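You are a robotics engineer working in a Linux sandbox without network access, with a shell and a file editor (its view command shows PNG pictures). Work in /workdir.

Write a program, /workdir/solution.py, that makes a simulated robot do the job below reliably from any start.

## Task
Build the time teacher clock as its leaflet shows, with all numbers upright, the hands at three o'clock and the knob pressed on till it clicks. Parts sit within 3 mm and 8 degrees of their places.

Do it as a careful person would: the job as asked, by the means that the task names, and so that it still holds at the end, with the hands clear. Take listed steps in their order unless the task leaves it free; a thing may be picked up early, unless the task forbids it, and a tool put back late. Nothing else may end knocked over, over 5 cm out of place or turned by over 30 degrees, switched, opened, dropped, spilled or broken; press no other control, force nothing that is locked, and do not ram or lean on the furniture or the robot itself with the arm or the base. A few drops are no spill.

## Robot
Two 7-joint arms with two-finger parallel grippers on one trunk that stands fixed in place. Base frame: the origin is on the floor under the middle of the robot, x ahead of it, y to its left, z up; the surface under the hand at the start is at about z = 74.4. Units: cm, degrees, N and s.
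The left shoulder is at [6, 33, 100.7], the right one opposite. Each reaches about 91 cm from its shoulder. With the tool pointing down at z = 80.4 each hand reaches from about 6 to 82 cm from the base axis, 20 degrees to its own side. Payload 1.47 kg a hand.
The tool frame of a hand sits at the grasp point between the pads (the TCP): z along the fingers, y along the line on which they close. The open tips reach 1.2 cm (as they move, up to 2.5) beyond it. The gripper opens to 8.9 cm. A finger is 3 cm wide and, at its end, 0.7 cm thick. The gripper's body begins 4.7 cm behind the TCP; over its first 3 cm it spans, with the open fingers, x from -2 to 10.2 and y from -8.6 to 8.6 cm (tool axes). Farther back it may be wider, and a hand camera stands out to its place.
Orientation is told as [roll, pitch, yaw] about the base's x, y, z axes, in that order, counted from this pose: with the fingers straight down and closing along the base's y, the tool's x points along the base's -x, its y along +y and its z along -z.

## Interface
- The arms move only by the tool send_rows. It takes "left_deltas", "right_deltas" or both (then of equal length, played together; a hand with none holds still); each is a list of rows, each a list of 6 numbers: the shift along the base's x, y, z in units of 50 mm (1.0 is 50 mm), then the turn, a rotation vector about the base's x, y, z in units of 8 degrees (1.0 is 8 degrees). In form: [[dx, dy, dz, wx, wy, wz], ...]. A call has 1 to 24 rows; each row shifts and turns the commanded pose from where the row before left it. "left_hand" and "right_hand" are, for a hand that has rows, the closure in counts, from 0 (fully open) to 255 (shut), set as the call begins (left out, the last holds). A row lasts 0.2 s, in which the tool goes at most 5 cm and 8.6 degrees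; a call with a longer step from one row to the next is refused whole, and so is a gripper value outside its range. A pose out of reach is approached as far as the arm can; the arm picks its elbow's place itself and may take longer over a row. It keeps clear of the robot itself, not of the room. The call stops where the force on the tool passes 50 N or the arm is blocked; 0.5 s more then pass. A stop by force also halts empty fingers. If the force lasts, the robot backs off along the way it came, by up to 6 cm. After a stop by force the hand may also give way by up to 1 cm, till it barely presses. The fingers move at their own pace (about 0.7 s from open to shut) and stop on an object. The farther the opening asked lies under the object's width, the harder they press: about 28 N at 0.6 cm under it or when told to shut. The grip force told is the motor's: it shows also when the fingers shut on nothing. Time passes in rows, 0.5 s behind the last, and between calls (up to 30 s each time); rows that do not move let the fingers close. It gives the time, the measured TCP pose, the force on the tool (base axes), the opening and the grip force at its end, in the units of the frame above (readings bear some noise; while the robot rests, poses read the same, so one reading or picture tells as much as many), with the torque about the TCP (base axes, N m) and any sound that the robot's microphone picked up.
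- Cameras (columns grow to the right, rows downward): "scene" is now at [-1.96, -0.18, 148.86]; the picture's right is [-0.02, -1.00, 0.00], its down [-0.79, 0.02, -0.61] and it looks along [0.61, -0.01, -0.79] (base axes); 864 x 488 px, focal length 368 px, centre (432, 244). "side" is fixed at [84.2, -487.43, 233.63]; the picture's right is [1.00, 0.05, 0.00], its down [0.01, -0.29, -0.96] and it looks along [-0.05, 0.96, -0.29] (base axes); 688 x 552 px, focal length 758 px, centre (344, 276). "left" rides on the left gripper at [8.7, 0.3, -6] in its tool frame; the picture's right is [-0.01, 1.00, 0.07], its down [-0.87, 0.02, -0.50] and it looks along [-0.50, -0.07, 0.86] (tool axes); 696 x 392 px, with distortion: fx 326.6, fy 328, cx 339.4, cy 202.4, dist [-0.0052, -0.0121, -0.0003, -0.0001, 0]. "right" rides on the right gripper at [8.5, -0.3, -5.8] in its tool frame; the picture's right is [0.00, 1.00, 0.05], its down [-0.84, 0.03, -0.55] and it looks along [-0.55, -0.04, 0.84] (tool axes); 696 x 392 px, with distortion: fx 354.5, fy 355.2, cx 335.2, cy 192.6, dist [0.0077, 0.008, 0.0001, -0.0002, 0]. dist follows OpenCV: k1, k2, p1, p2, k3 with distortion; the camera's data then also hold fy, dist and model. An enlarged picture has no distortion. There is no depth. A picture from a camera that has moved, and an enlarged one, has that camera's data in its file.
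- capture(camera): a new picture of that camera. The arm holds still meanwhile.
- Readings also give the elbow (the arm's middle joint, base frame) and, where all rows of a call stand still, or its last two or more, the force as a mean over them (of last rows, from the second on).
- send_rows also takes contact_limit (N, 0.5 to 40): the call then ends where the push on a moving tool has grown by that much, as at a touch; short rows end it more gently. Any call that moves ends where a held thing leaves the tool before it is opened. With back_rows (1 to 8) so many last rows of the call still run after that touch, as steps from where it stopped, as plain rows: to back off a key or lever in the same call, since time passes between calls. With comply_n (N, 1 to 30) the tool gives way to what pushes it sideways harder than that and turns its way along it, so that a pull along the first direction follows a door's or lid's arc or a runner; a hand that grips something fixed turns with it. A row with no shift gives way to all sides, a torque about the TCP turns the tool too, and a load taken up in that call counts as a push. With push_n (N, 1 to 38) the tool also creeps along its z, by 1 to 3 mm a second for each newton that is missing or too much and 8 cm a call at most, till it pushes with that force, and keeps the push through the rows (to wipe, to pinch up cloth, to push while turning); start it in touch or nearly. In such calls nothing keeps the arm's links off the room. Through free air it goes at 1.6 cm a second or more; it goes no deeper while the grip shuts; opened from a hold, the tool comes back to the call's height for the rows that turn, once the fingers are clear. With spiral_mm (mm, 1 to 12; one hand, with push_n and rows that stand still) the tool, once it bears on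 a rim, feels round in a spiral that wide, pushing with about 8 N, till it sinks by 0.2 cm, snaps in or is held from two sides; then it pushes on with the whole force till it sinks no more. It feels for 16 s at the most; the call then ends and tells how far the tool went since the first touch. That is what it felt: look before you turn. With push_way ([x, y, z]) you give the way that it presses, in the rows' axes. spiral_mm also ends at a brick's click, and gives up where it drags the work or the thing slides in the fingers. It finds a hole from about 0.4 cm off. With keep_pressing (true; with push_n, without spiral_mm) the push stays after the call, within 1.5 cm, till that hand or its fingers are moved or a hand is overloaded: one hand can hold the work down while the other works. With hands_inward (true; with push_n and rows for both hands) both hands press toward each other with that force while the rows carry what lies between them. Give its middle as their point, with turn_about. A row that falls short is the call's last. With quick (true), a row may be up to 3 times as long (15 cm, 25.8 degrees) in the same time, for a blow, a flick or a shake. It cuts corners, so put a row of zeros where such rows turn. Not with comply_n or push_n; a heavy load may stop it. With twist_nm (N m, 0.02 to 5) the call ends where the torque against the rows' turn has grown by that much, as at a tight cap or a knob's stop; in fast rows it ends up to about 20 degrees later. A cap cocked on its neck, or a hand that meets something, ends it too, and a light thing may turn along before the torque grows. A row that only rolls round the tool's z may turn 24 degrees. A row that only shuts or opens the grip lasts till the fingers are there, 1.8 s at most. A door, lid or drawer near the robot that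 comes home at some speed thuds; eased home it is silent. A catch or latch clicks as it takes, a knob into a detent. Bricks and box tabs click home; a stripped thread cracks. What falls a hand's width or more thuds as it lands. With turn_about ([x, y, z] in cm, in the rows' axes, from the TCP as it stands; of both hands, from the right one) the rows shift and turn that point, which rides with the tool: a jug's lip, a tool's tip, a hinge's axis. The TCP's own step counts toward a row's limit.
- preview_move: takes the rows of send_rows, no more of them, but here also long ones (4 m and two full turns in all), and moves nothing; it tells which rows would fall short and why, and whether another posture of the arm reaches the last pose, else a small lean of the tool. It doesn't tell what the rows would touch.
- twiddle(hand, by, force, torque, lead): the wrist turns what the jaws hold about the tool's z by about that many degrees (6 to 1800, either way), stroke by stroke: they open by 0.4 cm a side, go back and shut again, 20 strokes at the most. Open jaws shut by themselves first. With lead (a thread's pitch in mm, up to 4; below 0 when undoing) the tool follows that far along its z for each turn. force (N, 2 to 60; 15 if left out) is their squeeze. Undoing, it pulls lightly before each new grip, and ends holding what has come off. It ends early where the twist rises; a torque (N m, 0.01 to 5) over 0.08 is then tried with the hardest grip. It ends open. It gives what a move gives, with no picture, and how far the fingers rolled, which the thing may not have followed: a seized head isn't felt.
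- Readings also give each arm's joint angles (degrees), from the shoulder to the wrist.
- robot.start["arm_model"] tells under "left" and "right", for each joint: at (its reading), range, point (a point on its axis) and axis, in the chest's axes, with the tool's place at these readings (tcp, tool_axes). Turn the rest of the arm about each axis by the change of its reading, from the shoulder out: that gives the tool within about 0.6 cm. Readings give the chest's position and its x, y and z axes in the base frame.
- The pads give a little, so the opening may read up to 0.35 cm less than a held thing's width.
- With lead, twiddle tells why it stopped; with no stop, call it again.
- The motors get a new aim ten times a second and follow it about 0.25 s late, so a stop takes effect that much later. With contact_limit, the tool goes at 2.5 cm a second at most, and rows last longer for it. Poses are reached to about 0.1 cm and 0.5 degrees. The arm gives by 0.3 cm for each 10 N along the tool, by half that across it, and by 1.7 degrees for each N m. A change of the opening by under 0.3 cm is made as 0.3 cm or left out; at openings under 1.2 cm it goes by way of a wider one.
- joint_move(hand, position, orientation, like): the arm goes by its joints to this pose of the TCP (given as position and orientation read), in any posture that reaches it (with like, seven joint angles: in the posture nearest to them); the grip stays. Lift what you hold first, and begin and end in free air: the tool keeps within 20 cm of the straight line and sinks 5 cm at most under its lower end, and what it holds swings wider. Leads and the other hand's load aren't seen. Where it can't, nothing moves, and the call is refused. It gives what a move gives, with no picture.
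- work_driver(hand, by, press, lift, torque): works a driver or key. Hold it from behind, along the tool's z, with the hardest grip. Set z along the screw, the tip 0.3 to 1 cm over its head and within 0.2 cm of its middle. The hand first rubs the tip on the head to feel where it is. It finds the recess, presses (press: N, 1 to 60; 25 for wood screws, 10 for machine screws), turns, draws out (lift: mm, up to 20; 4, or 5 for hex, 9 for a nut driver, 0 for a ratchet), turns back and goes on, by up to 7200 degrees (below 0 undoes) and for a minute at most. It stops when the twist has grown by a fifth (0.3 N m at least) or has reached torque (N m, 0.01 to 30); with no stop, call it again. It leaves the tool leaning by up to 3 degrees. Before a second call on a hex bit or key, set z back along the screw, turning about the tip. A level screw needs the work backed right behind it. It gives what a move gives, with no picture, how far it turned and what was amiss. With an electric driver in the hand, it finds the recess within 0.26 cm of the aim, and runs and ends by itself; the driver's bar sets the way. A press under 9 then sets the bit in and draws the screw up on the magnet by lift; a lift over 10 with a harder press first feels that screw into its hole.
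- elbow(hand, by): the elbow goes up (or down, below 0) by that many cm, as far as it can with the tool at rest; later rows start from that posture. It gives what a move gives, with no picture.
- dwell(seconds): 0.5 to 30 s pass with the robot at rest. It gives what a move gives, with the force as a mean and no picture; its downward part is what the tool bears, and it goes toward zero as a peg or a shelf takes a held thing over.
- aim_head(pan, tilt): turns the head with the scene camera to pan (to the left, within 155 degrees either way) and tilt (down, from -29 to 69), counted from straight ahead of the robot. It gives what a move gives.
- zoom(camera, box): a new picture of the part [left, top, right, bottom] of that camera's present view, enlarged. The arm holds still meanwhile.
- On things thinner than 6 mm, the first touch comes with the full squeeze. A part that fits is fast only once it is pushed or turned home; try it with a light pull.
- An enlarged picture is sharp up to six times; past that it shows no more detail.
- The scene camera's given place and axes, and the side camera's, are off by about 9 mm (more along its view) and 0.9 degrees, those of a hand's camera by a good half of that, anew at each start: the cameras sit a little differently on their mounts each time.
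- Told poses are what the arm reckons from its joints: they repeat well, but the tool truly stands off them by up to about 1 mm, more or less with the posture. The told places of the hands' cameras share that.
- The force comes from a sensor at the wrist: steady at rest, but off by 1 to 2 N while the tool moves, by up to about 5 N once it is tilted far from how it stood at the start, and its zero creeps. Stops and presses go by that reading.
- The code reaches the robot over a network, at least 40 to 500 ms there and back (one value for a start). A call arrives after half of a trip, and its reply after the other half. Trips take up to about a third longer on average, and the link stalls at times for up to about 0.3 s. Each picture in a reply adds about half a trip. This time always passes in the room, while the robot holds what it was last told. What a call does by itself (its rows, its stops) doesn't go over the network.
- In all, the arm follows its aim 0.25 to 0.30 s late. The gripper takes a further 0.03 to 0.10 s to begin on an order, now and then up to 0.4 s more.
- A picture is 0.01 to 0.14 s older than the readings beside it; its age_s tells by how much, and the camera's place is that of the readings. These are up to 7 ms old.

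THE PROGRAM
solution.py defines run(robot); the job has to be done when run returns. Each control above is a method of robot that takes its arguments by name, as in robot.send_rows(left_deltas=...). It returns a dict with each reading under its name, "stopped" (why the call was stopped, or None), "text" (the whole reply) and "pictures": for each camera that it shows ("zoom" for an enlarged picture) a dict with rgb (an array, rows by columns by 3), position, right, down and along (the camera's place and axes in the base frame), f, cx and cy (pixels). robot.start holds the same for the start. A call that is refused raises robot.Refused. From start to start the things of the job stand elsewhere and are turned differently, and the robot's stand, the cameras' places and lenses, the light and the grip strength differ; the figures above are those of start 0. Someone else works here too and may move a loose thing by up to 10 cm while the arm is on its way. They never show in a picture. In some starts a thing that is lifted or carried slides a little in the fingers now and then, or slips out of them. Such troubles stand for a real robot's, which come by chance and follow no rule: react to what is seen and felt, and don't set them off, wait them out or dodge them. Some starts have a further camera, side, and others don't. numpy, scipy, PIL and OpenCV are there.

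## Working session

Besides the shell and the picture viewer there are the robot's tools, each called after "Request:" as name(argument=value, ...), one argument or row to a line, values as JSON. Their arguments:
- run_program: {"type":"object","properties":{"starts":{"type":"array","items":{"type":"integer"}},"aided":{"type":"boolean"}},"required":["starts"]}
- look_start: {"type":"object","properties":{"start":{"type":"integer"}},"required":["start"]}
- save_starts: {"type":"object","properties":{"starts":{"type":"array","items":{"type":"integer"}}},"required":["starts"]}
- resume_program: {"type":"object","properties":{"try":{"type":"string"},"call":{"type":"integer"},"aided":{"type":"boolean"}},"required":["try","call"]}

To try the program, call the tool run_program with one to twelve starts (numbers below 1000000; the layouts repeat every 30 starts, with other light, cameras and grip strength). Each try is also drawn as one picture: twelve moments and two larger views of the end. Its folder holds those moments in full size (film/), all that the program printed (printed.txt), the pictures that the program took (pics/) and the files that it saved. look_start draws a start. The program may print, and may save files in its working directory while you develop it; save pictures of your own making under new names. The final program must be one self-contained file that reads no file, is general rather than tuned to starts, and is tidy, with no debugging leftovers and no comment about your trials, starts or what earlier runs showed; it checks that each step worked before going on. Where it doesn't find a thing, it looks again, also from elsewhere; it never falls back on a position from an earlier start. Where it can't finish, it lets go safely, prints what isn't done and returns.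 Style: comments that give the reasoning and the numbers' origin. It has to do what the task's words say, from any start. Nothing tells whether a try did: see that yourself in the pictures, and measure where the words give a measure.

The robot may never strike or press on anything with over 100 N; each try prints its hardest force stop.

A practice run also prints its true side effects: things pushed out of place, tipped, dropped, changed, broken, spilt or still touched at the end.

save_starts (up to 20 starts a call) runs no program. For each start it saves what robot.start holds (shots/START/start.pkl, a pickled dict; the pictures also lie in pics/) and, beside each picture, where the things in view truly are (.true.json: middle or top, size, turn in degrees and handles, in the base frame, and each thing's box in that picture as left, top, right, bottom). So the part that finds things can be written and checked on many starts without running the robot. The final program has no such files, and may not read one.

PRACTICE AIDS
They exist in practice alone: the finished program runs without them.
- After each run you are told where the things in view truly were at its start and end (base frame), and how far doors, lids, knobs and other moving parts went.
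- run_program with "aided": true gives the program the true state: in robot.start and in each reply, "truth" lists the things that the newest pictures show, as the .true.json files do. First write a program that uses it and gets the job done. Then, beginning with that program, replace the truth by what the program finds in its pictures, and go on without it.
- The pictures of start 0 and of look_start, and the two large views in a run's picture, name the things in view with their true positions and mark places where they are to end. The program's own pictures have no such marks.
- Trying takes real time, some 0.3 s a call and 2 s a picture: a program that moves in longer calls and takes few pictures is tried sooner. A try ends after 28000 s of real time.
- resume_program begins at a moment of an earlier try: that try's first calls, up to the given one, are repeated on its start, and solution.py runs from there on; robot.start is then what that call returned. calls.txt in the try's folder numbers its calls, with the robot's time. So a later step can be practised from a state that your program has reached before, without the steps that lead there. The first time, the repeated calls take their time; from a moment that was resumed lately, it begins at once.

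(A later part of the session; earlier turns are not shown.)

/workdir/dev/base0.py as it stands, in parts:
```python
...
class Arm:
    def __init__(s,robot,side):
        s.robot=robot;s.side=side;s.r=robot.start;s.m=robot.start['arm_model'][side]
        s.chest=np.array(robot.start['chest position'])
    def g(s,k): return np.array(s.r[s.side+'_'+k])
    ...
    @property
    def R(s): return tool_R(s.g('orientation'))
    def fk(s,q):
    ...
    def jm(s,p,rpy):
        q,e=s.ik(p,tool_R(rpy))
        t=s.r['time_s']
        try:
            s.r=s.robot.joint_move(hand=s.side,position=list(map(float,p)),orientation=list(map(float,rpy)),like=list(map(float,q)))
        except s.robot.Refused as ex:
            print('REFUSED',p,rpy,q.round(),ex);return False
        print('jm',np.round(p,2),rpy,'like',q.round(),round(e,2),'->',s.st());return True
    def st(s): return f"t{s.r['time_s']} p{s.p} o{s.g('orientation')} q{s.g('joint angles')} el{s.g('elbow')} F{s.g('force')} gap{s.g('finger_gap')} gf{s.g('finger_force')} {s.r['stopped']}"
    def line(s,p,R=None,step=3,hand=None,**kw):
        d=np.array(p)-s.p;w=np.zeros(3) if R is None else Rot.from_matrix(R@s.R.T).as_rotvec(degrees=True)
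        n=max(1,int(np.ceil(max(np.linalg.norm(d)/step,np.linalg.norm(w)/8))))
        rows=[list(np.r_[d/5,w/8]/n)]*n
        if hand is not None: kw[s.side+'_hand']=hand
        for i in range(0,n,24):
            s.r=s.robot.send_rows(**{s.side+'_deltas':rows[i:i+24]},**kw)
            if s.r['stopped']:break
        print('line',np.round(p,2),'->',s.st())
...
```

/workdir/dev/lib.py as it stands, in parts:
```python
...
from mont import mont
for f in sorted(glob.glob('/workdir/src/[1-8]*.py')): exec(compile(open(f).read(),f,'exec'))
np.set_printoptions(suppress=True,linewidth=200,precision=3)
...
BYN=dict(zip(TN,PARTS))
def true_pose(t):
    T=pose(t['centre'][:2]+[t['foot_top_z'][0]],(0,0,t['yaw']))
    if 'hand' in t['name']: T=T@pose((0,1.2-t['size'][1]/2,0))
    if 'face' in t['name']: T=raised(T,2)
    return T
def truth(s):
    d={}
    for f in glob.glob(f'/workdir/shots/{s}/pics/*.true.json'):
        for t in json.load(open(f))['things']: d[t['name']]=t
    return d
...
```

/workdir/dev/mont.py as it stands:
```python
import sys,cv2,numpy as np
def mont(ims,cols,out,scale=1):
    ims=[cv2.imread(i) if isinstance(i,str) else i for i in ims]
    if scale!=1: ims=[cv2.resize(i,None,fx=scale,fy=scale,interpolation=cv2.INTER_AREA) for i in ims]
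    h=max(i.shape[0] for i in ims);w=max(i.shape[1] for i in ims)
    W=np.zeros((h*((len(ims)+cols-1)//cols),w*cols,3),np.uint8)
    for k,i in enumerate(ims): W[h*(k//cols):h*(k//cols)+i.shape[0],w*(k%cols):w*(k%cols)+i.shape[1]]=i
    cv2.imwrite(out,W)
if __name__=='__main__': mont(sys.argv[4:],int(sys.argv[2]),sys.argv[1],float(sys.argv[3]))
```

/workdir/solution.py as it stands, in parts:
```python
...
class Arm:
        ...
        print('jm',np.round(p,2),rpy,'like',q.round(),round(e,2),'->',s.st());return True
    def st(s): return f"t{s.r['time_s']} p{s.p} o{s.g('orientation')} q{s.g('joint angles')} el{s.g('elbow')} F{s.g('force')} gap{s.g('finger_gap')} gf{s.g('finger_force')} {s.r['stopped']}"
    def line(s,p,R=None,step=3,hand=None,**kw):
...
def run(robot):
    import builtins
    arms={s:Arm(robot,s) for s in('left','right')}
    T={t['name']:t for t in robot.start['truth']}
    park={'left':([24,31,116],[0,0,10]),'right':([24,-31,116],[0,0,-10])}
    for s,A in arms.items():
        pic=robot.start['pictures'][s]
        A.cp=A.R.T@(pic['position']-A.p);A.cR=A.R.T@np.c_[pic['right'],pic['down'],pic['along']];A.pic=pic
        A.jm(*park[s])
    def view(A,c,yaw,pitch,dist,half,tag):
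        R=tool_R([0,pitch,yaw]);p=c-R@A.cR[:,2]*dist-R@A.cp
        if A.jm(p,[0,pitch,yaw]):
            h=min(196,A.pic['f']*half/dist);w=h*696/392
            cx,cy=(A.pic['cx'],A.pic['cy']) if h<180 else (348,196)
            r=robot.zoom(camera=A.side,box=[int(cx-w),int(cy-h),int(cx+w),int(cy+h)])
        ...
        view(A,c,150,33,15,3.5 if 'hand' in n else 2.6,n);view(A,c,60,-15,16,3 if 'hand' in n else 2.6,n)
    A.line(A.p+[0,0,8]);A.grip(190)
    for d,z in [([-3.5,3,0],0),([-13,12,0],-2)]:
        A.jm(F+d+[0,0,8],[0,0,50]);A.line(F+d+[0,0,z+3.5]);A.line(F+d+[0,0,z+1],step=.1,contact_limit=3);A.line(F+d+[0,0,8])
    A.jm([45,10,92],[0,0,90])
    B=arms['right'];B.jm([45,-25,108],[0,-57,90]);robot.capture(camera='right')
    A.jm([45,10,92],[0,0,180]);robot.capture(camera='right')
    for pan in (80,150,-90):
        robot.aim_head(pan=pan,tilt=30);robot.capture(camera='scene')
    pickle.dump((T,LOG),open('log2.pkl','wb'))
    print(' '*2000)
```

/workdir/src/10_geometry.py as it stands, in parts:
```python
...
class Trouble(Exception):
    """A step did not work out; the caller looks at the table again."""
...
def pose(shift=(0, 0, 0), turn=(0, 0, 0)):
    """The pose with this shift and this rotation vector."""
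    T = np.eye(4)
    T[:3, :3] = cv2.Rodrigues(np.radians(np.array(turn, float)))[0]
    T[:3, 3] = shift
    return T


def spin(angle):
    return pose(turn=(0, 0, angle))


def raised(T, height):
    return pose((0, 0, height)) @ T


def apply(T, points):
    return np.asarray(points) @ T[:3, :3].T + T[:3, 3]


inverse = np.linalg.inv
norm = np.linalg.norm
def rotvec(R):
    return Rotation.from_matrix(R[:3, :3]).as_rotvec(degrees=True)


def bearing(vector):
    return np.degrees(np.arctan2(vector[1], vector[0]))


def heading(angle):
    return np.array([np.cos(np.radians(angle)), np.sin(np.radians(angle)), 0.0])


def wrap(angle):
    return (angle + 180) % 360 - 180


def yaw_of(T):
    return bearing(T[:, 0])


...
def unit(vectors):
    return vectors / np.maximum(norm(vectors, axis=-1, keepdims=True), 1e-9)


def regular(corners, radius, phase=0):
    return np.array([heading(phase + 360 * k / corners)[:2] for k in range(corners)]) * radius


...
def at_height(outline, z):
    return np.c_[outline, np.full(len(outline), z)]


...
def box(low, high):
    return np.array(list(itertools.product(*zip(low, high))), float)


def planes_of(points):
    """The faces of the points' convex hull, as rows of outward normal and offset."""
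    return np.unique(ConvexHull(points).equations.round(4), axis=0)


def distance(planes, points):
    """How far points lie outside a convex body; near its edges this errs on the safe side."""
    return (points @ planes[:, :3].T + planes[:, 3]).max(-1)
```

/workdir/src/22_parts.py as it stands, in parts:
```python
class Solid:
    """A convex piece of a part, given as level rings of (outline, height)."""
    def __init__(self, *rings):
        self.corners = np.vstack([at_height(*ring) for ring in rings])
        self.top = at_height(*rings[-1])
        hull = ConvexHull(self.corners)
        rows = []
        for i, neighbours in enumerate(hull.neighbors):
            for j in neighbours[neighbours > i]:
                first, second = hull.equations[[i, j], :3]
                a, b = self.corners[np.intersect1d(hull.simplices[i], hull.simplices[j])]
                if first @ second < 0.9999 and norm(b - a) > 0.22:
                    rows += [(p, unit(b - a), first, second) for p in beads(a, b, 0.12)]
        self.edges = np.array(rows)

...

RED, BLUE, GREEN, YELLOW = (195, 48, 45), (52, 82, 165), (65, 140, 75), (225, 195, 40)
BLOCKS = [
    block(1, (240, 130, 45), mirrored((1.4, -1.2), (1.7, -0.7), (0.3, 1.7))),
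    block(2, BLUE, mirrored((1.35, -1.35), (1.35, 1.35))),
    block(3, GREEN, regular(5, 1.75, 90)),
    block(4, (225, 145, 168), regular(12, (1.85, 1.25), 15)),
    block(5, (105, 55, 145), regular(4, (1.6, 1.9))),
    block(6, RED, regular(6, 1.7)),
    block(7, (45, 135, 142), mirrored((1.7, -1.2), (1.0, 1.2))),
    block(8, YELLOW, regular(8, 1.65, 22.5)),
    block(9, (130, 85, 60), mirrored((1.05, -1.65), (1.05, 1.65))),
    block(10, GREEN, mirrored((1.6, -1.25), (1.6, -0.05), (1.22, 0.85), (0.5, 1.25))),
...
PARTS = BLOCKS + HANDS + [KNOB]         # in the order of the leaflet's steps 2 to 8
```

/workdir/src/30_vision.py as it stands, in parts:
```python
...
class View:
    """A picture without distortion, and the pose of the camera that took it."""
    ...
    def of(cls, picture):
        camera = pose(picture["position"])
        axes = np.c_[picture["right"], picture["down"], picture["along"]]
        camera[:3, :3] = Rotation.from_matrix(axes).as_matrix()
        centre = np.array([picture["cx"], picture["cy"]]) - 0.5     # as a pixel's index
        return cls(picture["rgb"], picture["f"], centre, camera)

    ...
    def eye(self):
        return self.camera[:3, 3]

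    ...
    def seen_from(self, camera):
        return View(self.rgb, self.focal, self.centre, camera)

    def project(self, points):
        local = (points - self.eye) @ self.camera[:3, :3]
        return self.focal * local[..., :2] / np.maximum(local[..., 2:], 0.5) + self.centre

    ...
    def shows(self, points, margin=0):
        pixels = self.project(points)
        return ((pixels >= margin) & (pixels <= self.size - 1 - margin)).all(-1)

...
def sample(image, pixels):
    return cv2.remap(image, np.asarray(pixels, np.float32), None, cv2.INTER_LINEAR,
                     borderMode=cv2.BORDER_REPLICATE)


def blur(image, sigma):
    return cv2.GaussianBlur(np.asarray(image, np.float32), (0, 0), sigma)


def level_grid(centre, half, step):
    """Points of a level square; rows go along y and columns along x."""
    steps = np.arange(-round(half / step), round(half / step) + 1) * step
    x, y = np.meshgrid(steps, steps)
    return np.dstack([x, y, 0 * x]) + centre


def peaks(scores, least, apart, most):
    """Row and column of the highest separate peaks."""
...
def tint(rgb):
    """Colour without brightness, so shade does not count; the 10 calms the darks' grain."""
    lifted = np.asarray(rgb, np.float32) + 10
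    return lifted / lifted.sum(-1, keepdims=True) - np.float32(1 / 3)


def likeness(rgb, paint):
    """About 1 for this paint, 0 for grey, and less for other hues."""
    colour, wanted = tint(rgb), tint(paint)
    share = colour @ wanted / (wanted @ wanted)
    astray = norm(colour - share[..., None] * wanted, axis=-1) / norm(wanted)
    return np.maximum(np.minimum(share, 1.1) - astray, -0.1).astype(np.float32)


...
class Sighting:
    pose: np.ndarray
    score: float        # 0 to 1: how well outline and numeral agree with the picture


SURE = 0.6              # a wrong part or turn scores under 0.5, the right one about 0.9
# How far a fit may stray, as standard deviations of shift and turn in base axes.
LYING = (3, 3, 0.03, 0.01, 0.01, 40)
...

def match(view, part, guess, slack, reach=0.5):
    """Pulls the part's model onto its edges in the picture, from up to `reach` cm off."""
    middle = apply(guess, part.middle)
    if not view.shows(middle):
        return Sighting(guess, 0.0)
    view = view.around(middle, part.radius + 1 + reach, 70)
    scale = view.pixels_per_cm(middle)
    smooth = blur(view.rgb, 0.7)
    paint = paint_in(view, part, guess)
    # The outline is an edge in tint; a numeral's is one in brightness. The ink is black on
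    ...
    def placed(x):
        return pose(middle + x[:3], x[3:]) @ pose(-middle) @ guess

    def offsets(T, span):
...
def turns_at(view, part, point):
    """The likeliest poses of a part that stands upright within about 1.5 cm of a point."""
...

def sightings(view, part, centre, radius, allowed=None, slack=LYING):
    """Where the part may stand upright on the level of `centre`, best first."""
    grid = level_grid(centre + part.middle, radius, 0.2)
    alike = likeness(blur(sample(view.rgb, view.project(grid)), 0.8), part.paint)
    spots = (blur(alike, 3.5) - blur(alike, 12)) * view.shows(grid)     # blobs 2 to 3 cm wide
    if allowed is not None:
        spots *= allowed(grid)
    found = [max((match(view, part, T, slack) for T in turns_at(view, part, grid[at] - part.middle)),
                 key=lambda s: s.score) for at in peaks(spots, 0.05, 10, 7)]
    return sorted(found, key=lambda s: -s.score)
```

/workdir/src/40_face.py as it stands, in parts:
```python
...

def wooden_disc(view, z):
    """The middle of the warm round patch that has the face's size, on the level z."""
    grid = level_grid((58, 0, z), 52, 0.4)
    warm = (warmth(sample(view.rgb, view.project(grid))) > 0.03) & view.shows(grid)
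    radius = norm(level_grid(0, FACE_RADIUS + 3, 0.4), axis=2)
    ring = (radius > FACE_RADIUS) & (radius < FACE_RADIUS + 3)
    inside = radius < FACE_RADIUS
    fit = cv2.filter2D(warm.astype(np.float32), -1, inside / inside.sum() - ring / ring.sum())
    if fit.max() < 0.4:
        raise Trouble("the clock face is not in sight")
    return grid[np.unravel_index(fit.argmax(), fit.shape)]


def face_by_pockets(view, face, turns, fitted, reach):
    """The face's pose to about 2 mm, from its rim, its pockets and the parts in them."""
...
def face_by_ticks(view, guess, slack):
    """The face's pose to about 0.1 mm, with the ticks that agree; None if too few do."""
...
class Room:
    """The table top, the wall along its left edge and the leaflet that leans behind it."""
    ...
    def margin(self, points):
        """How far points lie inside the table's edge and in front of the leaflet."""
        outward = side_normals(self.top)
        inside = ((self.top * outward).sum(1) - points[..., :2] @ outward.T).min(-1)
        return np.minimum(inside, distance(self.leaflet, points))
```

```bash
cd /workdir && python3 - <<'E'
import re
s=open('src/22_parts.py').read()
s=s.replace("(195, 48, 45), (52, 82, 165), (65, 140, 75), (225, 195, 40)","(190, 57, 52), (60, 95, 175), (70, 135, 77), (225, 200, 55)")
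for a,b in [("(240, 130, 45)","(222, 129, 58)"),("(225, 145, 168)","(225, 152, 179)"),("(105, 55, 145)","(113, 75, 155)"),("(45, 135, 142)","(56, 137, 145)"),("(130, 85, 60)","(127, 89, 67)")]: s=s.replace(a,b)
s=s.replace("        hull = ConvexHull(self.corners)\n","        self.planes = planes_of(self.corners)\n        hull = ConvexHull(self.corners)\n")
open('src/22_parts.py','w').write(s)
s=open('src/30_vision.py').read()
s=s.replace('''def match(view, part, guess, slack, reach=0.5):
    """Pulls the part's model onto its edges in the picture, from up to `reach` cm off."""''','''def match(view, part, guess, slack, reach=0.5, facing=0):
    """Pulls the part's model onto its edges in the picture, from up to `reach` cm off.

    `slack` counts along and about level axes whose x has the bearing `facing`.
    """''')
s=s.replace('''        return pose(middle + x[:3], x[3:]) @ pose(-middle) @ guess
''','''        frame = pose(middle, (0, 0, facing))
        return frame @ pose(x[:3], x[3:]) @ inverse(frame) @ guess
''')
s=s.replace("as standard deviations of shift and turn in base axes.","as standard deviations of its shift and its turn.")
s=s[:s.index('def sightings')]+'''def find(view, part, centre, radius, allowed=None, slack=LYING):
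    """The best sighting of the part standing upright on the level of `centre`."""
    grid = level_grid(centre + part.middle, radius, 0.2)
    alike = likeness(blur(sample(view.rgb, view.project(grid)), 0.8), part.paint)
    spots = (blur(alike, 3.5) - blur(alike, 12)) * view.shows(grid)     # blobs 2 to 3 cm wide
    if allowed is not None:
        spots[spots > 0] *= allowed(grid[spots > 0])
    best = Sighting(pose(centre), 0.0)
    for at in peaks(spots, 0.08, 10, 9):
        for guess in turns_at(view, part, grid[at] - part.middle):
            best = max(best, match(view, part, guess, slack))
        if best.score > 0.8:
            break
    if best.score > 0.4 and part.kind == "block":     # an 8 looks almost the same upside down
        best = max(match(view, part, best.pose @ spin(turn), slack, 0.2) for turn in (0, 180))
    return best


'''
s=s.replace('''    score: float        # 0 to 1: how well outline and numeral agree with the picture
''','''    score: float        # 0 to 1: how well outline and numeral agree with the picture

    def __lt__(self, other):
        return self.score < other.score
''')
open('src/30_vision.py','w').write(s)
s=open('src/40_face.py').read()
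s=s.replace('''def wooden_disc(view, z):''','''def white_balance(view, face):
    """Channel gains that give the face's wood the colour that it has beside white paper."""
    middle = sample(view.rgb, view.project(level_grid(face[:3, 3], 4, 0.3)))
    wood = np.median(middle.reshape(-1, 3), axis=0) + 1
    return np.clip(np.array([1.17, 1.03, 0.8]) * wood.mean() / wood, 0.8, 1.25).astype(np.float32)


def wooden_disc(view, z):''')
open('src/40_face.py','w').write(s)
E
cat > src/50_robot.py <<'E'
# --------------------------------------------------------------------------
# The robot
# --------------------------------------------------------------------------

class Link:
    """Makes the robot's calls and keeps its newest readings."""

    def __init__(self, robot):
        self.robot, self.readings = robot, dict(robot.start)

    def call(self, control, **arguments):
        try:
            reply = getattr(self.robot, control)(**arguments)
        except self.robot.Refused as refusal:
            raise Trouble(f"{control} was refused: {refusal}") from None
        self.readings.update(reply)
        return reply

    def zoom(self, camera, corners):
        reply = self.call("zoom", camera=camera, box=[int(c) for c in corners])
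        return View.of(reply["pictures"]["zoom"])


class Head:
    """The scene camera, with the corrections that have been found for its place and colour."""

    def __init__(self, link):
        self.link, self.mount, self.gains = link, np.eye(4), np.ones(3, np.float32)

    def glance(self):
        view = View.of(self.link.call("capture", camera="scene")["pictures"]["scene"])
        return View(view.rgb * self.gains, view.focal, view.centre, view.camera @ self.mount)

    def study(self, wide, points):
        """The part of a glance that holds these points, enlarged till numerals can be read."""
        times, tile = 5, wide.size // 5
        pixels = wide.project(points)
        low = np.clip(pixels.min(0), 0, wide.size - tile).astype(int)
        high = np.clip(pixels.max(0), low + tile, wide.size).astype(int)
        rgb = cv2.resize(wide.rgb[low[1]:high[1], low[0]:high[0]], None, fx=times, fy=times)
        large = View(rgb.copy(), wide.focal * times, (wide.centre - low + 0.5) * times - 0.5,
                     wide.camera)
        counts = np.ceil((high - low - tile) / (tile - 2)).astype(int) + 1
        for corner in itertools.product(*map(np.linspace, low, high - tile, counts)):
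            piece = self.link.zoom("scene", [*corner, *(corner + tile)])
            scale = large.focal / piece.focal
            warp = np.c_[scale * np.eye(2), large.centre - scale * piece.centre]
            layers = np.dstack([piece.rgb * self.gains, np.ones(piece.size[::-1], np.float32)])
            layers = cv2.warpAffine(layers, warp, large.size)
            covered = layers[..., 3] > 0.999
            # Each piece has its own exposure.
            colours = layers[covered, :3]
            large.rgb[covered] = colours * rgb[covered].mean() / colours.mean()
        return large


def tool_pose(position, facing, lean=0):
    """Fingers down and the camera toward `facing`. A lean swings them that way and lifts it."""
    return pose(position, (0, 0, facing)) @ pose(turn=(0, -lean, 0)) @ pose(turn=(180, 0, 0))


def facing_of(tool):
    return bearing(tool[:, 1]) + 90


def lean_of(tool):
    return np.degrees(np.arctan2(tool[2, 0], -tool[2, 2]))


FULL_GAP, PAD_WIDTH = 8.9, 3.0
# From the arm model: the links, and the wrist's place behind and beside the TCP.
UPPER_ARM, FOREARM, WRIST_BEHIND, WRIST_BESIDE = 29.77, 35.12, 24.7, 7.6


def tip_length(gap):
    """How far the fingertips reach beyond the TCP, as felt on the table top."""
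    return np.interp(gap, (0, 2.3, 3.3, 4.4, 6.1, 8.9), (2.46, 2.52, 2.49, 2.39, 2.1, 1.25))


def finger_points(gap):
    """Points on both pads and on the narrower bars behind them, in the tool's frame."""
    pad = itertools.product(np.linspace(-1.5, 1.5, 9), (0, 0.7), (0, -1, -2.5))
    bar = itertools.product(np.linspace(-0.75, 0.75, 5), [1.35], (-1, -2.5, -4))
    finger = np.array([*pad, *bar]) + (0, gap / 2, tip_length(gap))
    return np.vstack([finger, finger * (1, -1, 1)])


# Balls (x, y, z, radius) that hold the knuckles, the gripper's body and its camera.
GRIPPER = np.array([(0, 5, -5, 2.6), (0, -5, -5, 2.6), (0, 0, -8, 4), (0, 0, -12, 6),
                    (0, 0, -18, 5.5), (0, 0, -25, 5.5), (9.4, 0, -7.3, 2.8)])


class Arm:
    """One arm with its jaws and its camera."""

    def __init__(self, link, side):
        self.link, self.side = link, side
        model = link.readings["arm_model"][side]
        self.shoulder = np.add(link.readings["chest position"], model["point"][0])
        self.handedness = np.sign(model["axis"][0][2])
        self.picture_size = link.readings["pictures"][side]["rgb"].shape[1::-1]
        self.mount, self.gains = np.eye(4), np.ones(3, np.float32)
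        # High and in front of its shoulder it hides nothing, and its elbow stays over the robot.
        inward = -np.sign(self.shoulder[1])
        self.rest = tool_pose(self.shoulder + (30, 0, 21), 150 * inward)
        self.parked = False

    def reading(self, name):
        return self.link.readings[f"{self.side}_{name}"]

    @property
    def tool(self):
        T = pose(self.reading("position"))
        T[:3, :3] = Rotation.from_euler("xyz", self.reading("orientation"), degrees=True).as_matrix()
        return T @ pose(turn=(0, 180, 0))

    @property
    def gap(self):
        return self.reading("finger_gap")

    def look(self):
        view = self.link.zoom(self.side, (0, 0, *self.picture_size))    # whole, but undistorted
        return View(view.rgb * self.gains, view.focal, view.centre, view.camera @ self.mount)

    def links(self, tool):
        """The wrist and the raised elbow for a pose of the tool."""
        flange = apply(tool, (0, 0, -WRIST_BEHIND))
        out, along = flange - self.shoulder, tool[:3, 2]
        wrist = flange - WRIST_BESIDE * unit(out - out @ along * along)
        span, toward = norm(wrist - self.shoulder), unit(wrist - self.shoulder)
        ahead = np.clip((span ** 2 + UPPER_ARM ** 2 - FOREARM ** 2) / (2 * span), -UPPER_ARM, UPPER_ARM)
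        upward = unit((0, 0, 1) - toward[2] * toward)
        return wrist, self.shoulder + ahead * toward + np.sqrt(UPPER_ARM ** 2 - ahead ** 2) * upward

    def roll(self, tool):
        """The last joint's angle, near enough: 0 with the camera away from the shoulder."""
        return wrap(facing_of(tool) - bearing(self.links(tool)[0] - self.shoulder))

    def strain(self, tool):
        """0 for an easy pose, more near the arm's limits and infinite beyond them."""
        wrist, elbow = self.links(tool)
        span = norm(wrist - self.shoulder)
        spare, roll = UPPER_ARM + FOREARM - span, abs(self.roll(tool))
        # A straight wrist cannot bend sideways without rolling over. The forearm's axis
        # points 13 degrees under the line from the elbow to the wrist.
        across, forearm = heading(bearing(wrist - self.shoulder) + 90), unit(wrist - elbow)
        bend = bearing(np.array([forearm, np.cross(across, forearm)]) @ tool[:3, 2]) - 13
        sideways = np.degrees(np.arcsin(abs(across @ tool[:3, 2])))
        if spare < 0.7 or span < 19 or roll > 163 or sideways > 12 + 2 * max(bend, 0):
            return np.inf
        return (max(0, 2.5 - spare) / 3 + max(0, 28 - span) / 8 + max(0, roll - 150) / 20
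                + max(0, 15 - bend) / 30)

    def jump(self, tool):
        """Goes by the joints to a pose with the fingers down, and sets the elbow upright."""
        turn = self.handedness * bearing(tool[:3, 3] - self.shoulder)
        like = (turn, 0, 0, 110, 0, 70, -self.handedness * self.roll(tool))
        angles = Rotation.from_matrix((tool @ pose(turn=(0, 180, 0)))[:3, :3]).as_euler("xyz", True)
        reply = self.link.call("joint_move", hand=self.side, position=tool[:3, 3].tolist(),
                               orientation=angles.tolist(), like=[float(q) for q in like])
        if reply["stopped"]:
            raise Trouble(f"the {self.side} arm was {reply['stopped']}")

    def send(self, rows, **options):
        rows = np.array(rows, float) / (5, 5, 5, 8, 8, 8)
        return self.link.call("send_rows", **{f"{self.side}_deltas": rows.tolist()}, **options)

    def follow(self, path, step=4.0, **options):
        """Goes through these poses by at most `step` cm a row. Returns the last reply."""
        marks = [mark for a, b in zip([self.tool] + path, path) for mark in between(a, b, step)]
        for first in range(0, len(marks), 24):
            part = marks[first:first + 24]
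            reply = self.send([change(a, b) for a, b in zip([self.tool] + part, part)], **options)
            if reply["stopped"]:
                break
        trace("   off", change(path[-1], self.tool).round(2))  #DBG
        return reply

    def move(self, *path, step=4.0, **options):
        """Like follow, for a way that has to be free."""
        stopped = self.follow(list(path), step, **options)["stopped"]
        off = change(self.tool, path[-1])
        if stopped or norm(off[:3]) > 0.5 or norm(off[3:]) > 2.5:
            raise Trouble(f"the {self.side} arm did not arrive ({stopped or 'out of its reach'})")

    def jaws(self, gap):
        closure = int(round(255 * np.clip(1 - gap / FULL_GAP, 0, 1)))
        self.send([np.zeros(6)], **{f"{self.side}_hand": closure})


E
cat >> src/10_geometry.py <<'E'
def change(a, b):
    """The shift and the turn, in base axes, that take the pose a to b."""
    return np.r_[b[:3, 3] - a[:3, 3], rotvec(b[:3, :3] @ a[:3, :3].T)]


def between(a, b, step):
    """Poses after a and up to b, at most `step` cm and 7.5 degrees (under a row's limit) apart."""
    shift, turn = change(a, b).reshape(2, 3)
    count = max(1, int(np.ceil(max(norm(shift) / step, norm(turn) / 7.5))))
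    return [pose(a[:3, 3] + share * shift, share * turn) @ pose(-a[:3, 3]) @ a
            for share in np.arange(1, count + 1) / count]


E
cat > src/60_plan.py <<'E'
# --------------------------------------------------------------------------
# Planning: which arm holds a part how, and by which way it goes
# --------------------------------------------------------------------------

CARRY_HEIGHT = FACE_THICKNESS + PIN_HEIGHT + 1      # of a part over the table: clear of the pin
PICK_PLAY, RELEASE_PLAY = 1.0, 0.6                  # how much wider than a part the jaws open
# Fingers that point down reach 72 cm from the shoulder; leaning out by 45 degrees, 87 cm.
LEANS = (0, 8, -8, 15, -15, 22, 30, 37, 45)


class Table:
    """What is known to lie where."""

    def __init__(self, room, face):
        self.room, self.face = room, face
        self.loose, self.fitted = {}, []

    def places(self):
        return {**self.loose, **{part: self.face @ part.home for part in self.fitted}}

    def carried(self, T):
        """A part's pose, lifted to the height at which it is carried."""
        return raised(T, max(1.0, self.room.z + CARRY_HEIGHT - T[2, 3]))

    def room_to_spare(self, arm, tool, load=np.empty((0, 3))):
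        """How far the arm and its load stay from the wall and the leaflet."""
        wrist, elbow = arm.links(tool)
        bare = np.vstack([box((-1.5, -3.5, 0), (1.5, 3.5, 2.5)), load])
        points = np.vstack([np.linspace(wrist, elbow, 4), apply(tool, np.vstack([GRIPPER[:, :3], bare]))])
        radii = np.r_[[6] * 4, GRIPPER[:, 3], np.zeros(len(bare))]
        # The wall is only known by the table's edge, so it gets 2 cm more.
        return (np.minimum(distance(self.room.wall, points) - 2, distance(self.room.leaflet, points))
                - radii).min()

    def play(self, points, part, on_face):
        """How far points stay from all parts but one, and from the face unless they work on it."""
        bodies = [(self.face, PIN)] + [(self.face, DIAL)] * (not on_face)
        bodies += [(T, solid) for other, T in self.places().items() if other is not part
                   for solid in other.solids if norm(T[:2, 3] - points[0, :2]) < 14]
        return min(distance(solid.planes, apply(inverse(T), points)).min() for T, solid in bodies)

    def effort(self, hold, T, opening):
        """How awkward it is to have a part at T in this hold; infinite if it cannot be done."""
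        tool, above = T @ hold.grip, self.carried(T) @ hold.grip
        strain = max(hold.arm.strain(tool), hold.arm.strain(above))
        if strain == np.inf:
            return np.inf
        spare = min(self.room_to_spare(hold.arm, tool), self.room_to_spare(hold.arm, above))
        play = self.play(apply(tool, finger_points(hold.width + opening)), hold.part,
                         T[2, 3] > self.room.z + 0.6)
        if spare < 0.5 or play < 0.08:
            return np.inf
        return strain + max(0, 2.5 - spare) / 2 + 3 * max(0, 0.45 - play)

    def usable(self, holds, T, opening):
        """The holds that work for a part at T as (cost, hold), the best first."""
        rated = [(hold.cost + self.effort(hold, T, opening), hold) for hold in holds]
        return sorted([entry for entry in rated if entry[0] < np.inf], key=lambda entry: entry[0])

    def route(self, arm, start, goal, load=np.empty((0, 3))):
        """Poses from start to goal that keep within the arm's limits and off the room, or None.

        The tool turns the way that does not wind its last joint past the stop. Where the straight
        line fails, it draws in toward the middle of its reach and turns there.
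        """
        a, b = start[:3, 3], goal[:3, 3]
        easy = np.r_[arm.shoulder[:2] * (1, 0.5) + (44, 0), max(a[2], b[2])]
        turn = wrap(facing_of(goal) - facing_of(start))
        swing = bearing(b - arm.shoulder) - bearing(a - arm.shoulder)
        turn += 360 * round((arm.roll(goal) - arm.roll(start) + swing - turn) / 360)
        least = min(0.5, self.room_to_spare(arm, start, load) - 0.1)
        for first, last in sorted(itertools.product((0, 0.4, 1), repeat=2), key=sum):
            ends = [np.r_[a + first * (easy - a), facing_of(start), lean_of(start)],
                    np.r_[b + last * (easy - b), facing_of(start) + turn, lean_of(goal)]]
            size = abs(ends[1] - ends[0])
            count = 2 + int(max(norm(size[:3]) / 3.9, norm(size[3:]) / 7.3))
            path = [tool_pose(x[:3], *x[3:]) for x in np.linspace(*ends, count)] + [goal]
            # The two ends have been judged already, and may lie right at a limit.
            if all(arm.strain(T) < np.inf and self.room_to_spare(arm, T, load) > least
                   for T in path[0 if first else 2:-1 if last else -3]):
                return path[0 if first else 1:]
        return None

    def free_spots(self, part):
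        """Places on the bare table with room for the part and the fingers around it."""
        spots = level_grid((52, 0, self.room.z), 48, 4).reshape(-1, 3)
        need = max(part.radius + 1.5, 4.5)
        room = np.minimum(self.room.margin(spots),
                          norm(spots[:, :2] - self.face[:2, 3], axis=1) - FACE_RADIUS)
        for other, T in self.loose.items():
            if other is not part:
                corners = apply(T, other.corners)[:, :2]
                room = np.minimum(room, norm(spots[:, None, :2] - corners, axis=2).min(1))
        return spots[room > need]

    def can_carry(self, hold, source, target):
        load = apply(inverse(hold.grip), hold.part.corners)
        return self.route(hold.arm, self.carried(source) @ hold.grip,
                          self.carried(target) @ hold.grip, load) is not None

    def plan(self, part, arms):
        """The hold for a loose part, and where to set it down on the way (None: nowhere)."""
        source, home, holds = self.loose[part], self.face @ part.home, holds_of(part, arms)
        picks = self.usable(holds, source, PICK_PLAY)
        rated = [(cost + self.effort(hold, home, RELEASE_PLAY) + 0.1 * hold.arm.parked, hold)
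                 for cost, hold in picks]
        direct = next(((cost, hold) for cost, hold in sorted(rated, key=lambda entry: entry[0])
                       if cost < np.inf and self.can_carry(hold, source, home)), None)
        if direct:
            trace("  direct cost", round(direct[0], 2))  #DBG
            return direct[1], None
        return self.stopover(part, picks, self.usable(holds, home, RELEASE_PLAY))

    def stopover(self, part, picks, finishes):
        """A hold and a pose on the table from which another hold can take the part home."""
        source, best = self.loose[part], (np.inf, None, None)
        if not picks or not finishes:
            raise Trouble(f"there is no way to take the {part.name} to its place")
        spots = self.free_spots(part)
        span = norm(spots[:, :2] - finishes[0][1].arm.shoulder[:2], axis=1)
        detour = norm(spots - source[:3, 3], axis=1) / 60 + np.maximum(abs(span - 52) - 16, 0) / 4
        for index in np.argsort(detour):
            if picks[0][0] + finishes[0][0] + detour[index] > best[0] - 0.3:
                break
            for turn in range(-180, 180, 30):
                T = pose(spots[index], (0, 0, yaw_of(source) + turn))
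                onward = min(cost + self.effort(hold, T, PICK_PLAY) for cost, hold in finishes[:6])
                for cost, hold in picks[:8] if onward < best[0] else ():
                    cost += onward + detour[index] + abs(turn) / 900 + self.effort(hold, T, RELEASE_PLAY)
                    if cost < best[0] and self.can_carry(hold, source, T):
                        best = (cost, hold, T)
        if best[1] is None:
            raise Trouble(f"there is no place to change the grip on the {part.name}")
        trace("  stopover cost", round(best[0], 2))  #DBG
        return best[1:]


@dataclass
class Hold:
    arm: Arm
    part: Part
    width: float
    grip: np.ndarray    # the tool's pose in the part's frame
    cost: float


def holds_of(part, arms):
    """All ways to pinch the upright part. The tool can only lean about its closing line."""
    # The fingertips stay just over the face, or the table, when the part is home.
    foot = {"block": POCKET_DEPTH + 0.25, "hand": 0.2, "knob": 0.55}[part.kind]
    holds = []
    for pinch, side, lean in itertools.product(part.pinches, (90, -90), LEANS):
        facing, edge = pinch.angle + side, -np.sign(lean) * PAD_WIDTH / 2
        turned = tool_pose((0, 0, 0), facing, lean)
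        # A leaning pad bears with its low corner. That corner moves in, to the middle of the
        # part at 45 degrees, so that the patch of contact stays centred.
        corner = np.r_[pinch.centre, foot] + heading(facing) * edge * (1 - abs(lean) / 45)
        grip = pose(corner - apply(turned, (edge, 0, tip_length(pinch.width)))) @ turned
        cost = pinch.cost + (lean / 25 if lean > 0 else -lean / 12)
        holds += [Hold(arm, part, pinch.width, grip, cost) for arm in arms]
    return holds


E
cat >> src/22_parts.py <<'E'
E
python3 - <<'E'
s=open('/workdir/src/22_parts.py').read().rstrip('\n')
s+='''
DIAL = Solid((regular(48, FACE_RADIUS), -FACE_THICKNESS), (regular(48, FACE_RADIUS), 0))
PIN = Solid((regular(8, PIN_RADIUS), 0), (regular(8, PIN_RADIUS), PIN_HEIGHT))


'''
open('/workdir/src/22_parts.py','w').write(s)
s=open('/workdir/dev/lib.py').read()
s=s.replace("for f in sorted(","def trace(*a):\n    if VERB[0]: print(*a)\nVERB=[0]\ndef keep(*a,**k): pass\nfor f in sorted(",1)
open('/workdir/dev/lib.py','w').write(s)
E
cat > dev/t_plan.py <<'E'
from lib import *
RM=pickle.load(open('../data/rooms.pkl','rb'))
class Rb: pass
for s in RM:
    TR=truth(s);rb=Rb();rb.start=pickle.load(open(f'../shots/{s}/start.pkl','rb'));L=Link(rb);arms=[Arm(L,x) for x in('left','right')]
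    R=Room.__new__(Room);R.__dict__=RM[s];tb=Table(R,true_pose(TR['wooden clock face']))
    tb.loose={p:true_pose(TR[n]) for n,p in BYN.items()};o=[];t0=time.time()
    for p in PARTS:
        x=''
        for k in range(4):
            try: h,T=tb.plan(p,arms)
            except Trouble as e: x+=str(e);break
            x+=f'{h.arm.side[0]}{lean_of(h.grip):.0f}'
            if T is None: break
            tb.loose[p]=T;x+='>'
        o.append(x);del tb.loose[p];tb.fitted.append(p)
    print(s,f'{time.time()-t0:.0f}s',' '.join(o),flush=True)
for p in BLOCKS: print(p.name,[(round(q.angle),round(q.width,2),round(q.cost,2)) for q in p.pinches])
E
cd dev && python3 t_plan.py | sed 's/np.float64//g'
```

```text
0 1s l0 l0 r0 r0 l15 r15 r0 r37 r0 r0 r8 l0 r0 l0 r0
2 1s r0 r37>l0 l0 l0 l0 r0 r0 l0 r0 l0 r8 l0 r0 l0 r30
3 1s l22 l15 r0 l0 l0 r0 l0 l0 l0 r0>l8 r37 r0>r22 r8 l0 l15
5 1s l8 l8 r0 l0 r0 r0 l0 l0 r0>l0 l15 l0 l8 r15 l0 l0
6 1s r0 r0 r0 l0 l0 r0 r0 l0 r0 l0 r15 l8 l0 r0 l0
7 1s r8 l8 l0 l0 r0 l0 l0 r15 r15 r0 r0 l0 l0 r0 r0
8 1s r22 l37 r8 r8 r0 l0 there is no way to take the number 7 block to its place r15 l0 l0 l22>l8 l22 r15 l0 r8
9 1s r0 l15>r0 r0 r0 l8 r0 r0 l0 l8 r0 l15 r0 r0 l15 r0
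11 1s r8 r15 r0 r0 l0 l0 l0 l8 l0 r15 r22 l37 r15 r0 l8
15 1s l-8 r0 r0 l0 l0 l0 r0 l0 l8 r0 r0 r0 l0 r0 r30
16 1s l0 r-8 r8 l0 r0 r0 r0 l0 r0 l8 l0 l0 l0 r0 r0
19 1s l0 r15 r22 l0 l15 r22 l22 l15 l0 r0 l0 l0 r8 l0 r8
number 1 block [(149, (2.95), (1.02)), (30, (2.94), 0), (90, (2.9), (1.0))]
number 2 block [(0, (2.7), 0), (90, (2.7), 0)]
number 3 block [(126, (3.17), 0.6), (18, (3.17), 0.6), (90, (3.17), 0.6), (162, (3.17), 0.6), (54, (3.17), 0.6)]
number 4 block [(90, (2.41), (0.64)), (0, (3.57), (0.95))]
number 5 block [(40, (2.45), 0), (140, (2.45), 0)]
number 6 block [(30, (2.94), 0), (90, (2.94), 0), (150, (2.94), 0)]
number 7 block [(16, (3.26), 0.6), (90, (2.4), 0), (164, (3.26), 0.6)]
number 8 block [(45, (3.05), (0.34)), (90, (3.05), (0.34)), (135, (3.05), (0.34)), (0, (3.05), (0.34))]
number 9 block [(0, (2.1), 0), (90, (3.3), 0)]
number 10 block [(0, (3.2), (0.4)), (90, (2.5), (0.6))]
number 11 block [(90, (2.4), 0), (163, (2.62), 0)]
number 12 block [(130, (3.39), 0.6), (0, (2.9), 0), (90, (3.2), 0.6), (50, (3.39), 0.6)]
```

```bash
cd /workdir && cat > src/70_job.py <<'E'
# --------------------------------------------------------------------------
# The job
# --------------------------------------------------------------------------

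class Builder:
    def __init__(self, robot):
        self.link = Link(robot)
        self.head = Head(self.link)
        self.arms = [Arm(self.link, side) for side in ("left", "right")]
        self.table = None

    # ---- Looking ----

    def first_look(self):
        """Finds the face and the room with the scene camera, to about a centimetre."""
        self.link.call("aim_head", pan=0, tilt=50)
        wide = self.head.glance()
        middle = wooden_disc(wide, 74.4 + FACE_THICKNESS)    # the top's height, give or take 1 cm
        close = self.head.study(wide, middle + at_height(regular(12, FACE_RADIUS + 2), 0))
        rough = face_by_pockets(close, pose(middle), np.arange(0, 360, 1.5), [], 2.5)
        ticks = face_by_ticks(close, rough, (3, 3, 3, 1, 1, 10))
        if ticks is None:
            raise Trouble("the clock face's ticks are not in sight")
        self.head.gains *= white_balance(wide, ticks.pose)
        # The face lies level, so a tilt that it seems to have is the camera's.
        face = pose(ticks.pose[:3, 3], (0, 0, yaw_of(ticks.pose)))
        self.settle_head(wide, ticks.pose, face)
        for arm in self.arms:
            self.calibrate(arm)
            self.park(arm)
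        self.settle_head(wide, ticks.pose, self.table.face)

    def settle_head(self, wide, seen, face):
        """Corrects the scene camera's place so that it sees the face where that is."""
        camera = face @ inverse(seen) @ wide.camera
        self.head.mount = inverse(wide.camera) @ camera
        self.table = Table(Room(wide.seen_from(camera), face), face)

    def viewpoints(self, arm):
        """Poses from which the hand camera shows the whole ring of ticks, 24 cm away."""
        face, found = self.table.face[:3, 3], []
        away = bearing(face - arm.shoulder)
        for roll, lean in itertools.product(range(-150, 151, 30), (-5, 15, 35)):
            turned = tool_pose((0, 0, 0), away + roll, lean)
            aim = apply(turned @ arm.camera, (0, 0, 24))
            # The face is seen off the picture's middle, which tells a turn from a shift.
            for offset in (3 * heading(away + 2 * roll + 6 * lean), -5 * heading(away)):
                tool = pose(face + offset - aim) @ turned
                if arm.strain(tool) < 0.7 and self.table.room_to_spare(arm, tool) > 3.5:
                    found.append(tool)
                    break
        return found

    def calibrate(self, arm):
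        """Finds how the camera sits on the hand from very different views of the ticks."""
        choice = self.viewpoints(arm)
        if not choice:
            raise Trouble(f"the {arm.side} camera cannot be brought over the face")
        chosen = choice[:1]
        while len(chosen) < 6:
            chosen.append(max(choice, key=lambda T: min(
                norm([wrap(facing_of(T) - facing_of(c)), 3 * (lean_of(T) - lean_of(c))])
                for c in chosen)))
        shots, face = [], self.table.face
        for tool in sorted(chosen, key=lambda T: abs(arm.roll(T) - arm.roll(arm.tool))):
            self.travel(arm, tool)
            view = arm.look()
            rough = face_by_pockets(view, face, np.arange(-4.5, 5, 1.5), [], 4)
            ticks = face_by_ticks(view, rough, (3, 3, 3, 1, 1, 10))
            trace(" cal", round(arm.roll(tool)), round(lean_of(tool)), ticks and len(ticks.points))  #DBG
            if ticks is not None:
                shots.append((view, ticks))
                face = pose(ticks.pose[:3, 3], (0, 0, yaw_of(ticks.pose)))
        if len(shots) < 4:
            raise Trouble(f"the {arm.side} camera does not make out the face")

        def misfit(x):
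            mount, T = pose(x[:3], x[3:6]), face @ pose(x[6:9], (0, 0, x[9]))
            errors = [view.seen_from(view.camera @ mount).project(apply(T, ticks.points)) - ticks.pixels
                      for view, ticks in shots]
            return np.r_[np.vstack(errors).ravel(), 2 * x[:6]]

        fit = least_squares(misfit, np.zeros(10))
        trace(" calibrated", arm.side, fit.x.round(3), fit.fun.std().round(2))  #DBG
        if fit.fun.std() > 1.5:     # pixels; about 0.3 unless the face was moved meanwhile
            raise Trouble("the views of the face disagree")
        arm.mount = arm.mount @ pose(fit.x[:3], fit.x[3:6])
        arm.gains *= np.median([white_balance(view, ticks.pose) for view, ticks in shots], axis=0)
        self.table.face = face @ pose(fit.x[6:9], (0, 0, fit.x[9]))
        trace(" face", self.table.face[:3, 3].round(3), round(yaw_of(self.table.face), 2))  #DBG

    def survey(self):
        """Finds all parts with the scene camera."""
        table, room = self.table, self.table.room
        view = self.head.study(self.head.glance(), at_height(room.top, room.z))
        table.loose = {}

        def allowed(points):
            taken = [(table.face, FACE_RADIUS)] + [(T, 2) for T in table.loose.values()]
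            free = [norm(points[:, :2] - T[:2, 3], axis=1) > radius for T, radius in taken]
            return np.all(free, axis=0) & (room.margin(points) > 1)

        # Strong paints go first and are then ruled out for the others; the plain knob goes last.
        for part in sorted(PARTS, key=lambda part: (part is KNOB, -norm(tint(part.paint)))):
            if part not in table.fitted:
                seen = find(view, part, np.r_[room.top.mean(0), room.z], 70, allowed)
                trace(" survey", part.name, seen.pose[:3, 3].round(1), round(yaw_of(seen.pose)), round(seen.score, 2))  #DBG
                if seen.score > SURE:
                    table.loose[part] = seen.pose

    def find_face(self, view):
        """Brings the face's pose up to date from a hand camera's view."""
        slack = (1, 1, 0.1, 0.02, 0.02, 5)
        ticks = face_by_ticks(view, self.table.face, slack)
        if ticks is None:
            rough = face_by_pockets(view, self.table.face, np.arange(-45, 45, 1.5), self.table.fitted, 11)
            ticks = face_by_ticks(view, rough, slack)
        if ticks is None:
            raise Trouble("the face is not where it was")
        trace("  face", len(ticks.points), change(self.table.face, ticks.pose).round(3))  #DBG
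        self.table.face = pose(ticks.pose[:3, 3], (0, 0, yaw_of(ticks.pose)))

    # ---- Moving about ----

    def park(self, arm):
        if not arm.parked:
            if self.table is not None:
                self.travel(arm, arm.rest)
            arm.jump(arm.rest)
            arm.parked = True

    def travel(self, arm, goal, load=np.empty((0, 3))):
        """Takes a hand that is already above the parts to another such pose."""
        if goal is not arm.rest:
            for other in self.arms:
                if other is not arm:
                    self.park(other)
        path = self.table.route(arm, arm.tool, goal, load)
        if path is None:
            raise Trouble(f"the {arm.side} arm has no free way")
        arm.parked = False
        arm.move(*path, goal)

    # ---- Handling the parts ----

    def pick(self, part):
        """Lifts the part. Returns the hold, its pose in the tool's frame and the stopover."""
        table = self.table
        for _ in range(5):
            expected = table.loose[part]
            hold, stopover = table.plan(part, self.arms)
            arm = hold.arm
            self.travel(arm, table.carried(expected) @ hold.grip)
            arm.jaws(hold.width + PICK_PLAY)
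            view = arm.look()
            seen = find(view, part, expected[:3, 3], 3)
            if seen.score < SURE:
                seen = find(view, part, expected[:3, 3], 13)
            trace("  pick", arm.side, "lean", round(lean_of(hold.grip)), "width", round(hold.width, 2), "score", round(seen.score, 2), change(expected, seen.pose).round(2))  #DBG
            keep("pick", part, view, seen.pose)  #DBG
            if seen.score < SURE:
                raise Trouble(f"the {part.name} is not where it was")
            T = table.loose[part] = seen.pose
            if part is KNOB:
                T = table.loose[part] = pose(T[:3, 3], (0, 0, yaw_of(expected)))
            moved = change(expected, T)
            if norm(moved[:3]) < 2 and norm(moved[3:]) < 20 and table.effort(hold, T, PICK_PLAY) < np.inf:
                break
        else:
            raise Trouble(f"the {part.name} does not lie still")
        tool = T @ hold.grip
        arm.move(raised(tool, 2.8))
        arm.move(raised(tool, 0.4), contact_limit=5)
        arm.move(tool, step=0.15, contact_limit=5)
        arm.jaws(hold.width - 0.8)
        trace("  grip", arm.gap, round(hold.width, 2), arm.reading("finger_force"), arm.reading("force"))  #DBG
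        held = inverse(arm.tool) @ T
        arm.move(table.carried(T) @ hold.grip, step=2.5)
        if abs(arm.gap - hold.width + 0.15) > 0.35:
            raise Trouble(f"the {part.name} is not in the jaws")
        del table.loose[part]
        return hold, held, stopover

    def in_jaws(self, hold, held, view):
        """The held part's pose in the tool's frame, as this view shows it."""
        tool = hold.arm.tool
        seen = match(view, hold.part, tool @ held, (0.5, 0.5, 0.06, 0.3, 1.5, 10), facing=facing_of(tool))
        free = match(view, hold.part, seen.pose, (1, 1, 1, 0.3, 20, 10), facing=facing_of(tool))  #DBG
        lv = spin(-facing_of(tool))  #DBG
        trace("  jaws", round(seen.score, 2), change(lv @ tool @ held, lv @ seen.pose).round(2), "free", round(free.score, 2), change(lv @ tool @ held, lv @ free.pose).round(2))  #DBG
        keep("jaws", hold.part, view, seen.pose, tool=tool, held=held)  #DBG
        if seen.score < 0.45:
            raise Trouble(f"the {hold.part.name} has shifted in the jaws")
        return inverse(tool) @ seen.pose

    def fit(self, part):
        table = self.table
        while True:
            hold, held, stopover = self.pick(part)
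            arm = hold.arm
            target = table.face @ part.home if stopover is None else stopover
            if part is KNOB:
                target = target
            self.travel(arm, table.carried(target) @ hold.grip, apply(held, part.corners))
            if stopover is None:
                break
            tool = stopover @ inverse(held)
            arm.move(raised(tool, 0.5), contact_limit=5)
            arm.follow([raised(tool, -0.3)], 0.1, contact_limit=3)
            arm.jaws(hold.width + RELEASE_PLAY)
            arm.move(table.carried(target) @ hold.grip, step=2.5)
            table.loose[part] = stopover
        view = arm.look()
        self.find_face(view)
        held = self.in_jaws(hold, held, view)
        tool = table.face @ part.home @ inverse(held)
        entry = POCKET_DEPTH if part.kind == "block" else PIN_HEIGHT - part.home[2, 3]
        arm.move(raised(tool, entry + 0.3), step=2)
        arm.move(raised(tool, entry + 0.25))
        reply = arm.follow([raised(tool, -0.4)], 0.1, contact_limit=8)
        trace("  sunk", round(arm.tool[2, 3] - tool[2, 3], 2), reply["stopped"])  #DBG
        if part is KNOB:
            reply = arm.follow([raised(tool, -1.5)], 0.1, contact_limit=38)
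            trace("  sunk", round(arm.tool[2, 3] - tool[2, 3], 2), reply["text"], list(reply))  #DBG
            arm.move(raised(arm.tool, 0.2))
        arm.jaws(hold.width + RELEASE_PLAY)
        arm.move(raised(arm.tool, 5), step=2.5)
        view = arm.look()
        self.find_face(view)
        seen = match(view, part, table.face @ part.home, (1, 1, 1, 1, 1, 10))
        keep("home", part, view, table.face @ part.home)  #DBG
        trace("  placed", round(seen.score, 2), change(table.face @ part.home, seen.pose).round(2))  #DBG
        table.fitted.append(part)

    def build(self):
        for arm in self.arms:
            self.park(arm)
        self.first_look()
        self.survey()
        for part in PARTS:
            trace(part.name)  #DBG
            self.fit(part)
        for arm in self.arms:
            self.park(arm)


E
cat > src/90_main.py <<'E'
def run(robot):
    builder = Builder(robot)
    try:
        builder.build()
    except Trouble as trouble:
        print("Not finished:", trouble)
E
cat > dev/debug_tail.py <<'E'


import pickle, time, traceback
np.set_printoptions(suppress=True, linewidth=220)
_KEPT = []
_N = [0]
def trace(*a):
    with open("trace.txt", "a") as f: print(*a, file=f)
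def keep(tag, part, view, T, **more):
    _KEPT.append(dict(tag=tag, part=PARTS.index(part) if part else -1, call=_N[0], camera=view.camera, pose=T, **more))
_call = Link.call
def _logged(self, control, **a):
    _N[0] += 1
    try:
        r = _call(self, control, **a)
    except Trouble as e:
        trace("      #", _N[0], control, e); raise
    side = a.get("hand") or ("left" if "left_deltas" in a else "right" if "right_deltas" in a else None)
    if side and control != "preview_move":
        opts = {k: v for k, v in a.items() if "deltas" not in k and k not in ("position", "orientation", "like", "hand")}
        extra = [l for l in r["text"].split("\n") if not l.startswith(("left", "right", "time_s", "chest", "head"))]
        trace("      #", _N[0], control[:4], side[0], len(a.get(side + "_deltas", [])), opts, "t", r["time_s"], r[side + "_position"], r[side + "_orientation"],
              "q", np.round(r[side + "_joint angles"]).astype(int), "el", np.round(r[side + "_elbow"]).astype(int), "F", r[side + "_force"], "gap", r[side + "_finger_gap"], r[side + "_finger_force"], extra or "")
    else:
        trace("      #", _N[0], control, a.get("camera", ""))
    return r
Link.call = _logged
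_init = Builder.__init__
_B = []
def _i(self, robot):
    _init(self, robot); _B.append(self)
Builder.__init__ = _i
_run = run
def run(robot):
    t0 = time.process_time()
    try:
        _run(robot)
    except Exception:
        traceback.print_exc(); trace(traceback.format_exc())
    pickle.dump((_KEPT, {a.side: (a.mount, a.gains) for a in _B[0].arms}, (_B[0].head.mount, _B[0].head.gains), _B[0].table and (_B[0].table.room.__dict__, _B[0].table.face)), open("kept.pkl", "wb"))
    print("cpu", round(time.process_time() - t0), "calls", _N[0])
E
cat > build.py <<'E'
import glob,sys,re
s=''.join(open(f).read() for f in sorted(glob.glob('/workdir/src/*.py')))
if 'final' in sys.argv: s=''.join(l for l in s.splitlines(True) if '#DBG' not in l)
else:
    s+=open('/workdir/dev/debug_tail.py').read()
    for x in sys.argv[1:]: s+=open(x).read()
open('/workdir/solution.py','w').write(s);compile(s,'solution.py','exec');print(len(s.splitlines()),'lines')
E
python3 - <<'E'
s=open('/workdir/src/50_robot.py').read()
s=s.replace('''        self.picture_size = link.readings["pictures"][side]["rgb"].shape[1::-1]
''','''        view = View.of(link.readings["pictures"][side])
        self.camera, self.picture_size = inverse(self.tool) @ view.camera, view.size
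''')
open('/workdir/src/50_robot.py','w').write(s)
E
python3 build.py
```

```text
1384 lines
```

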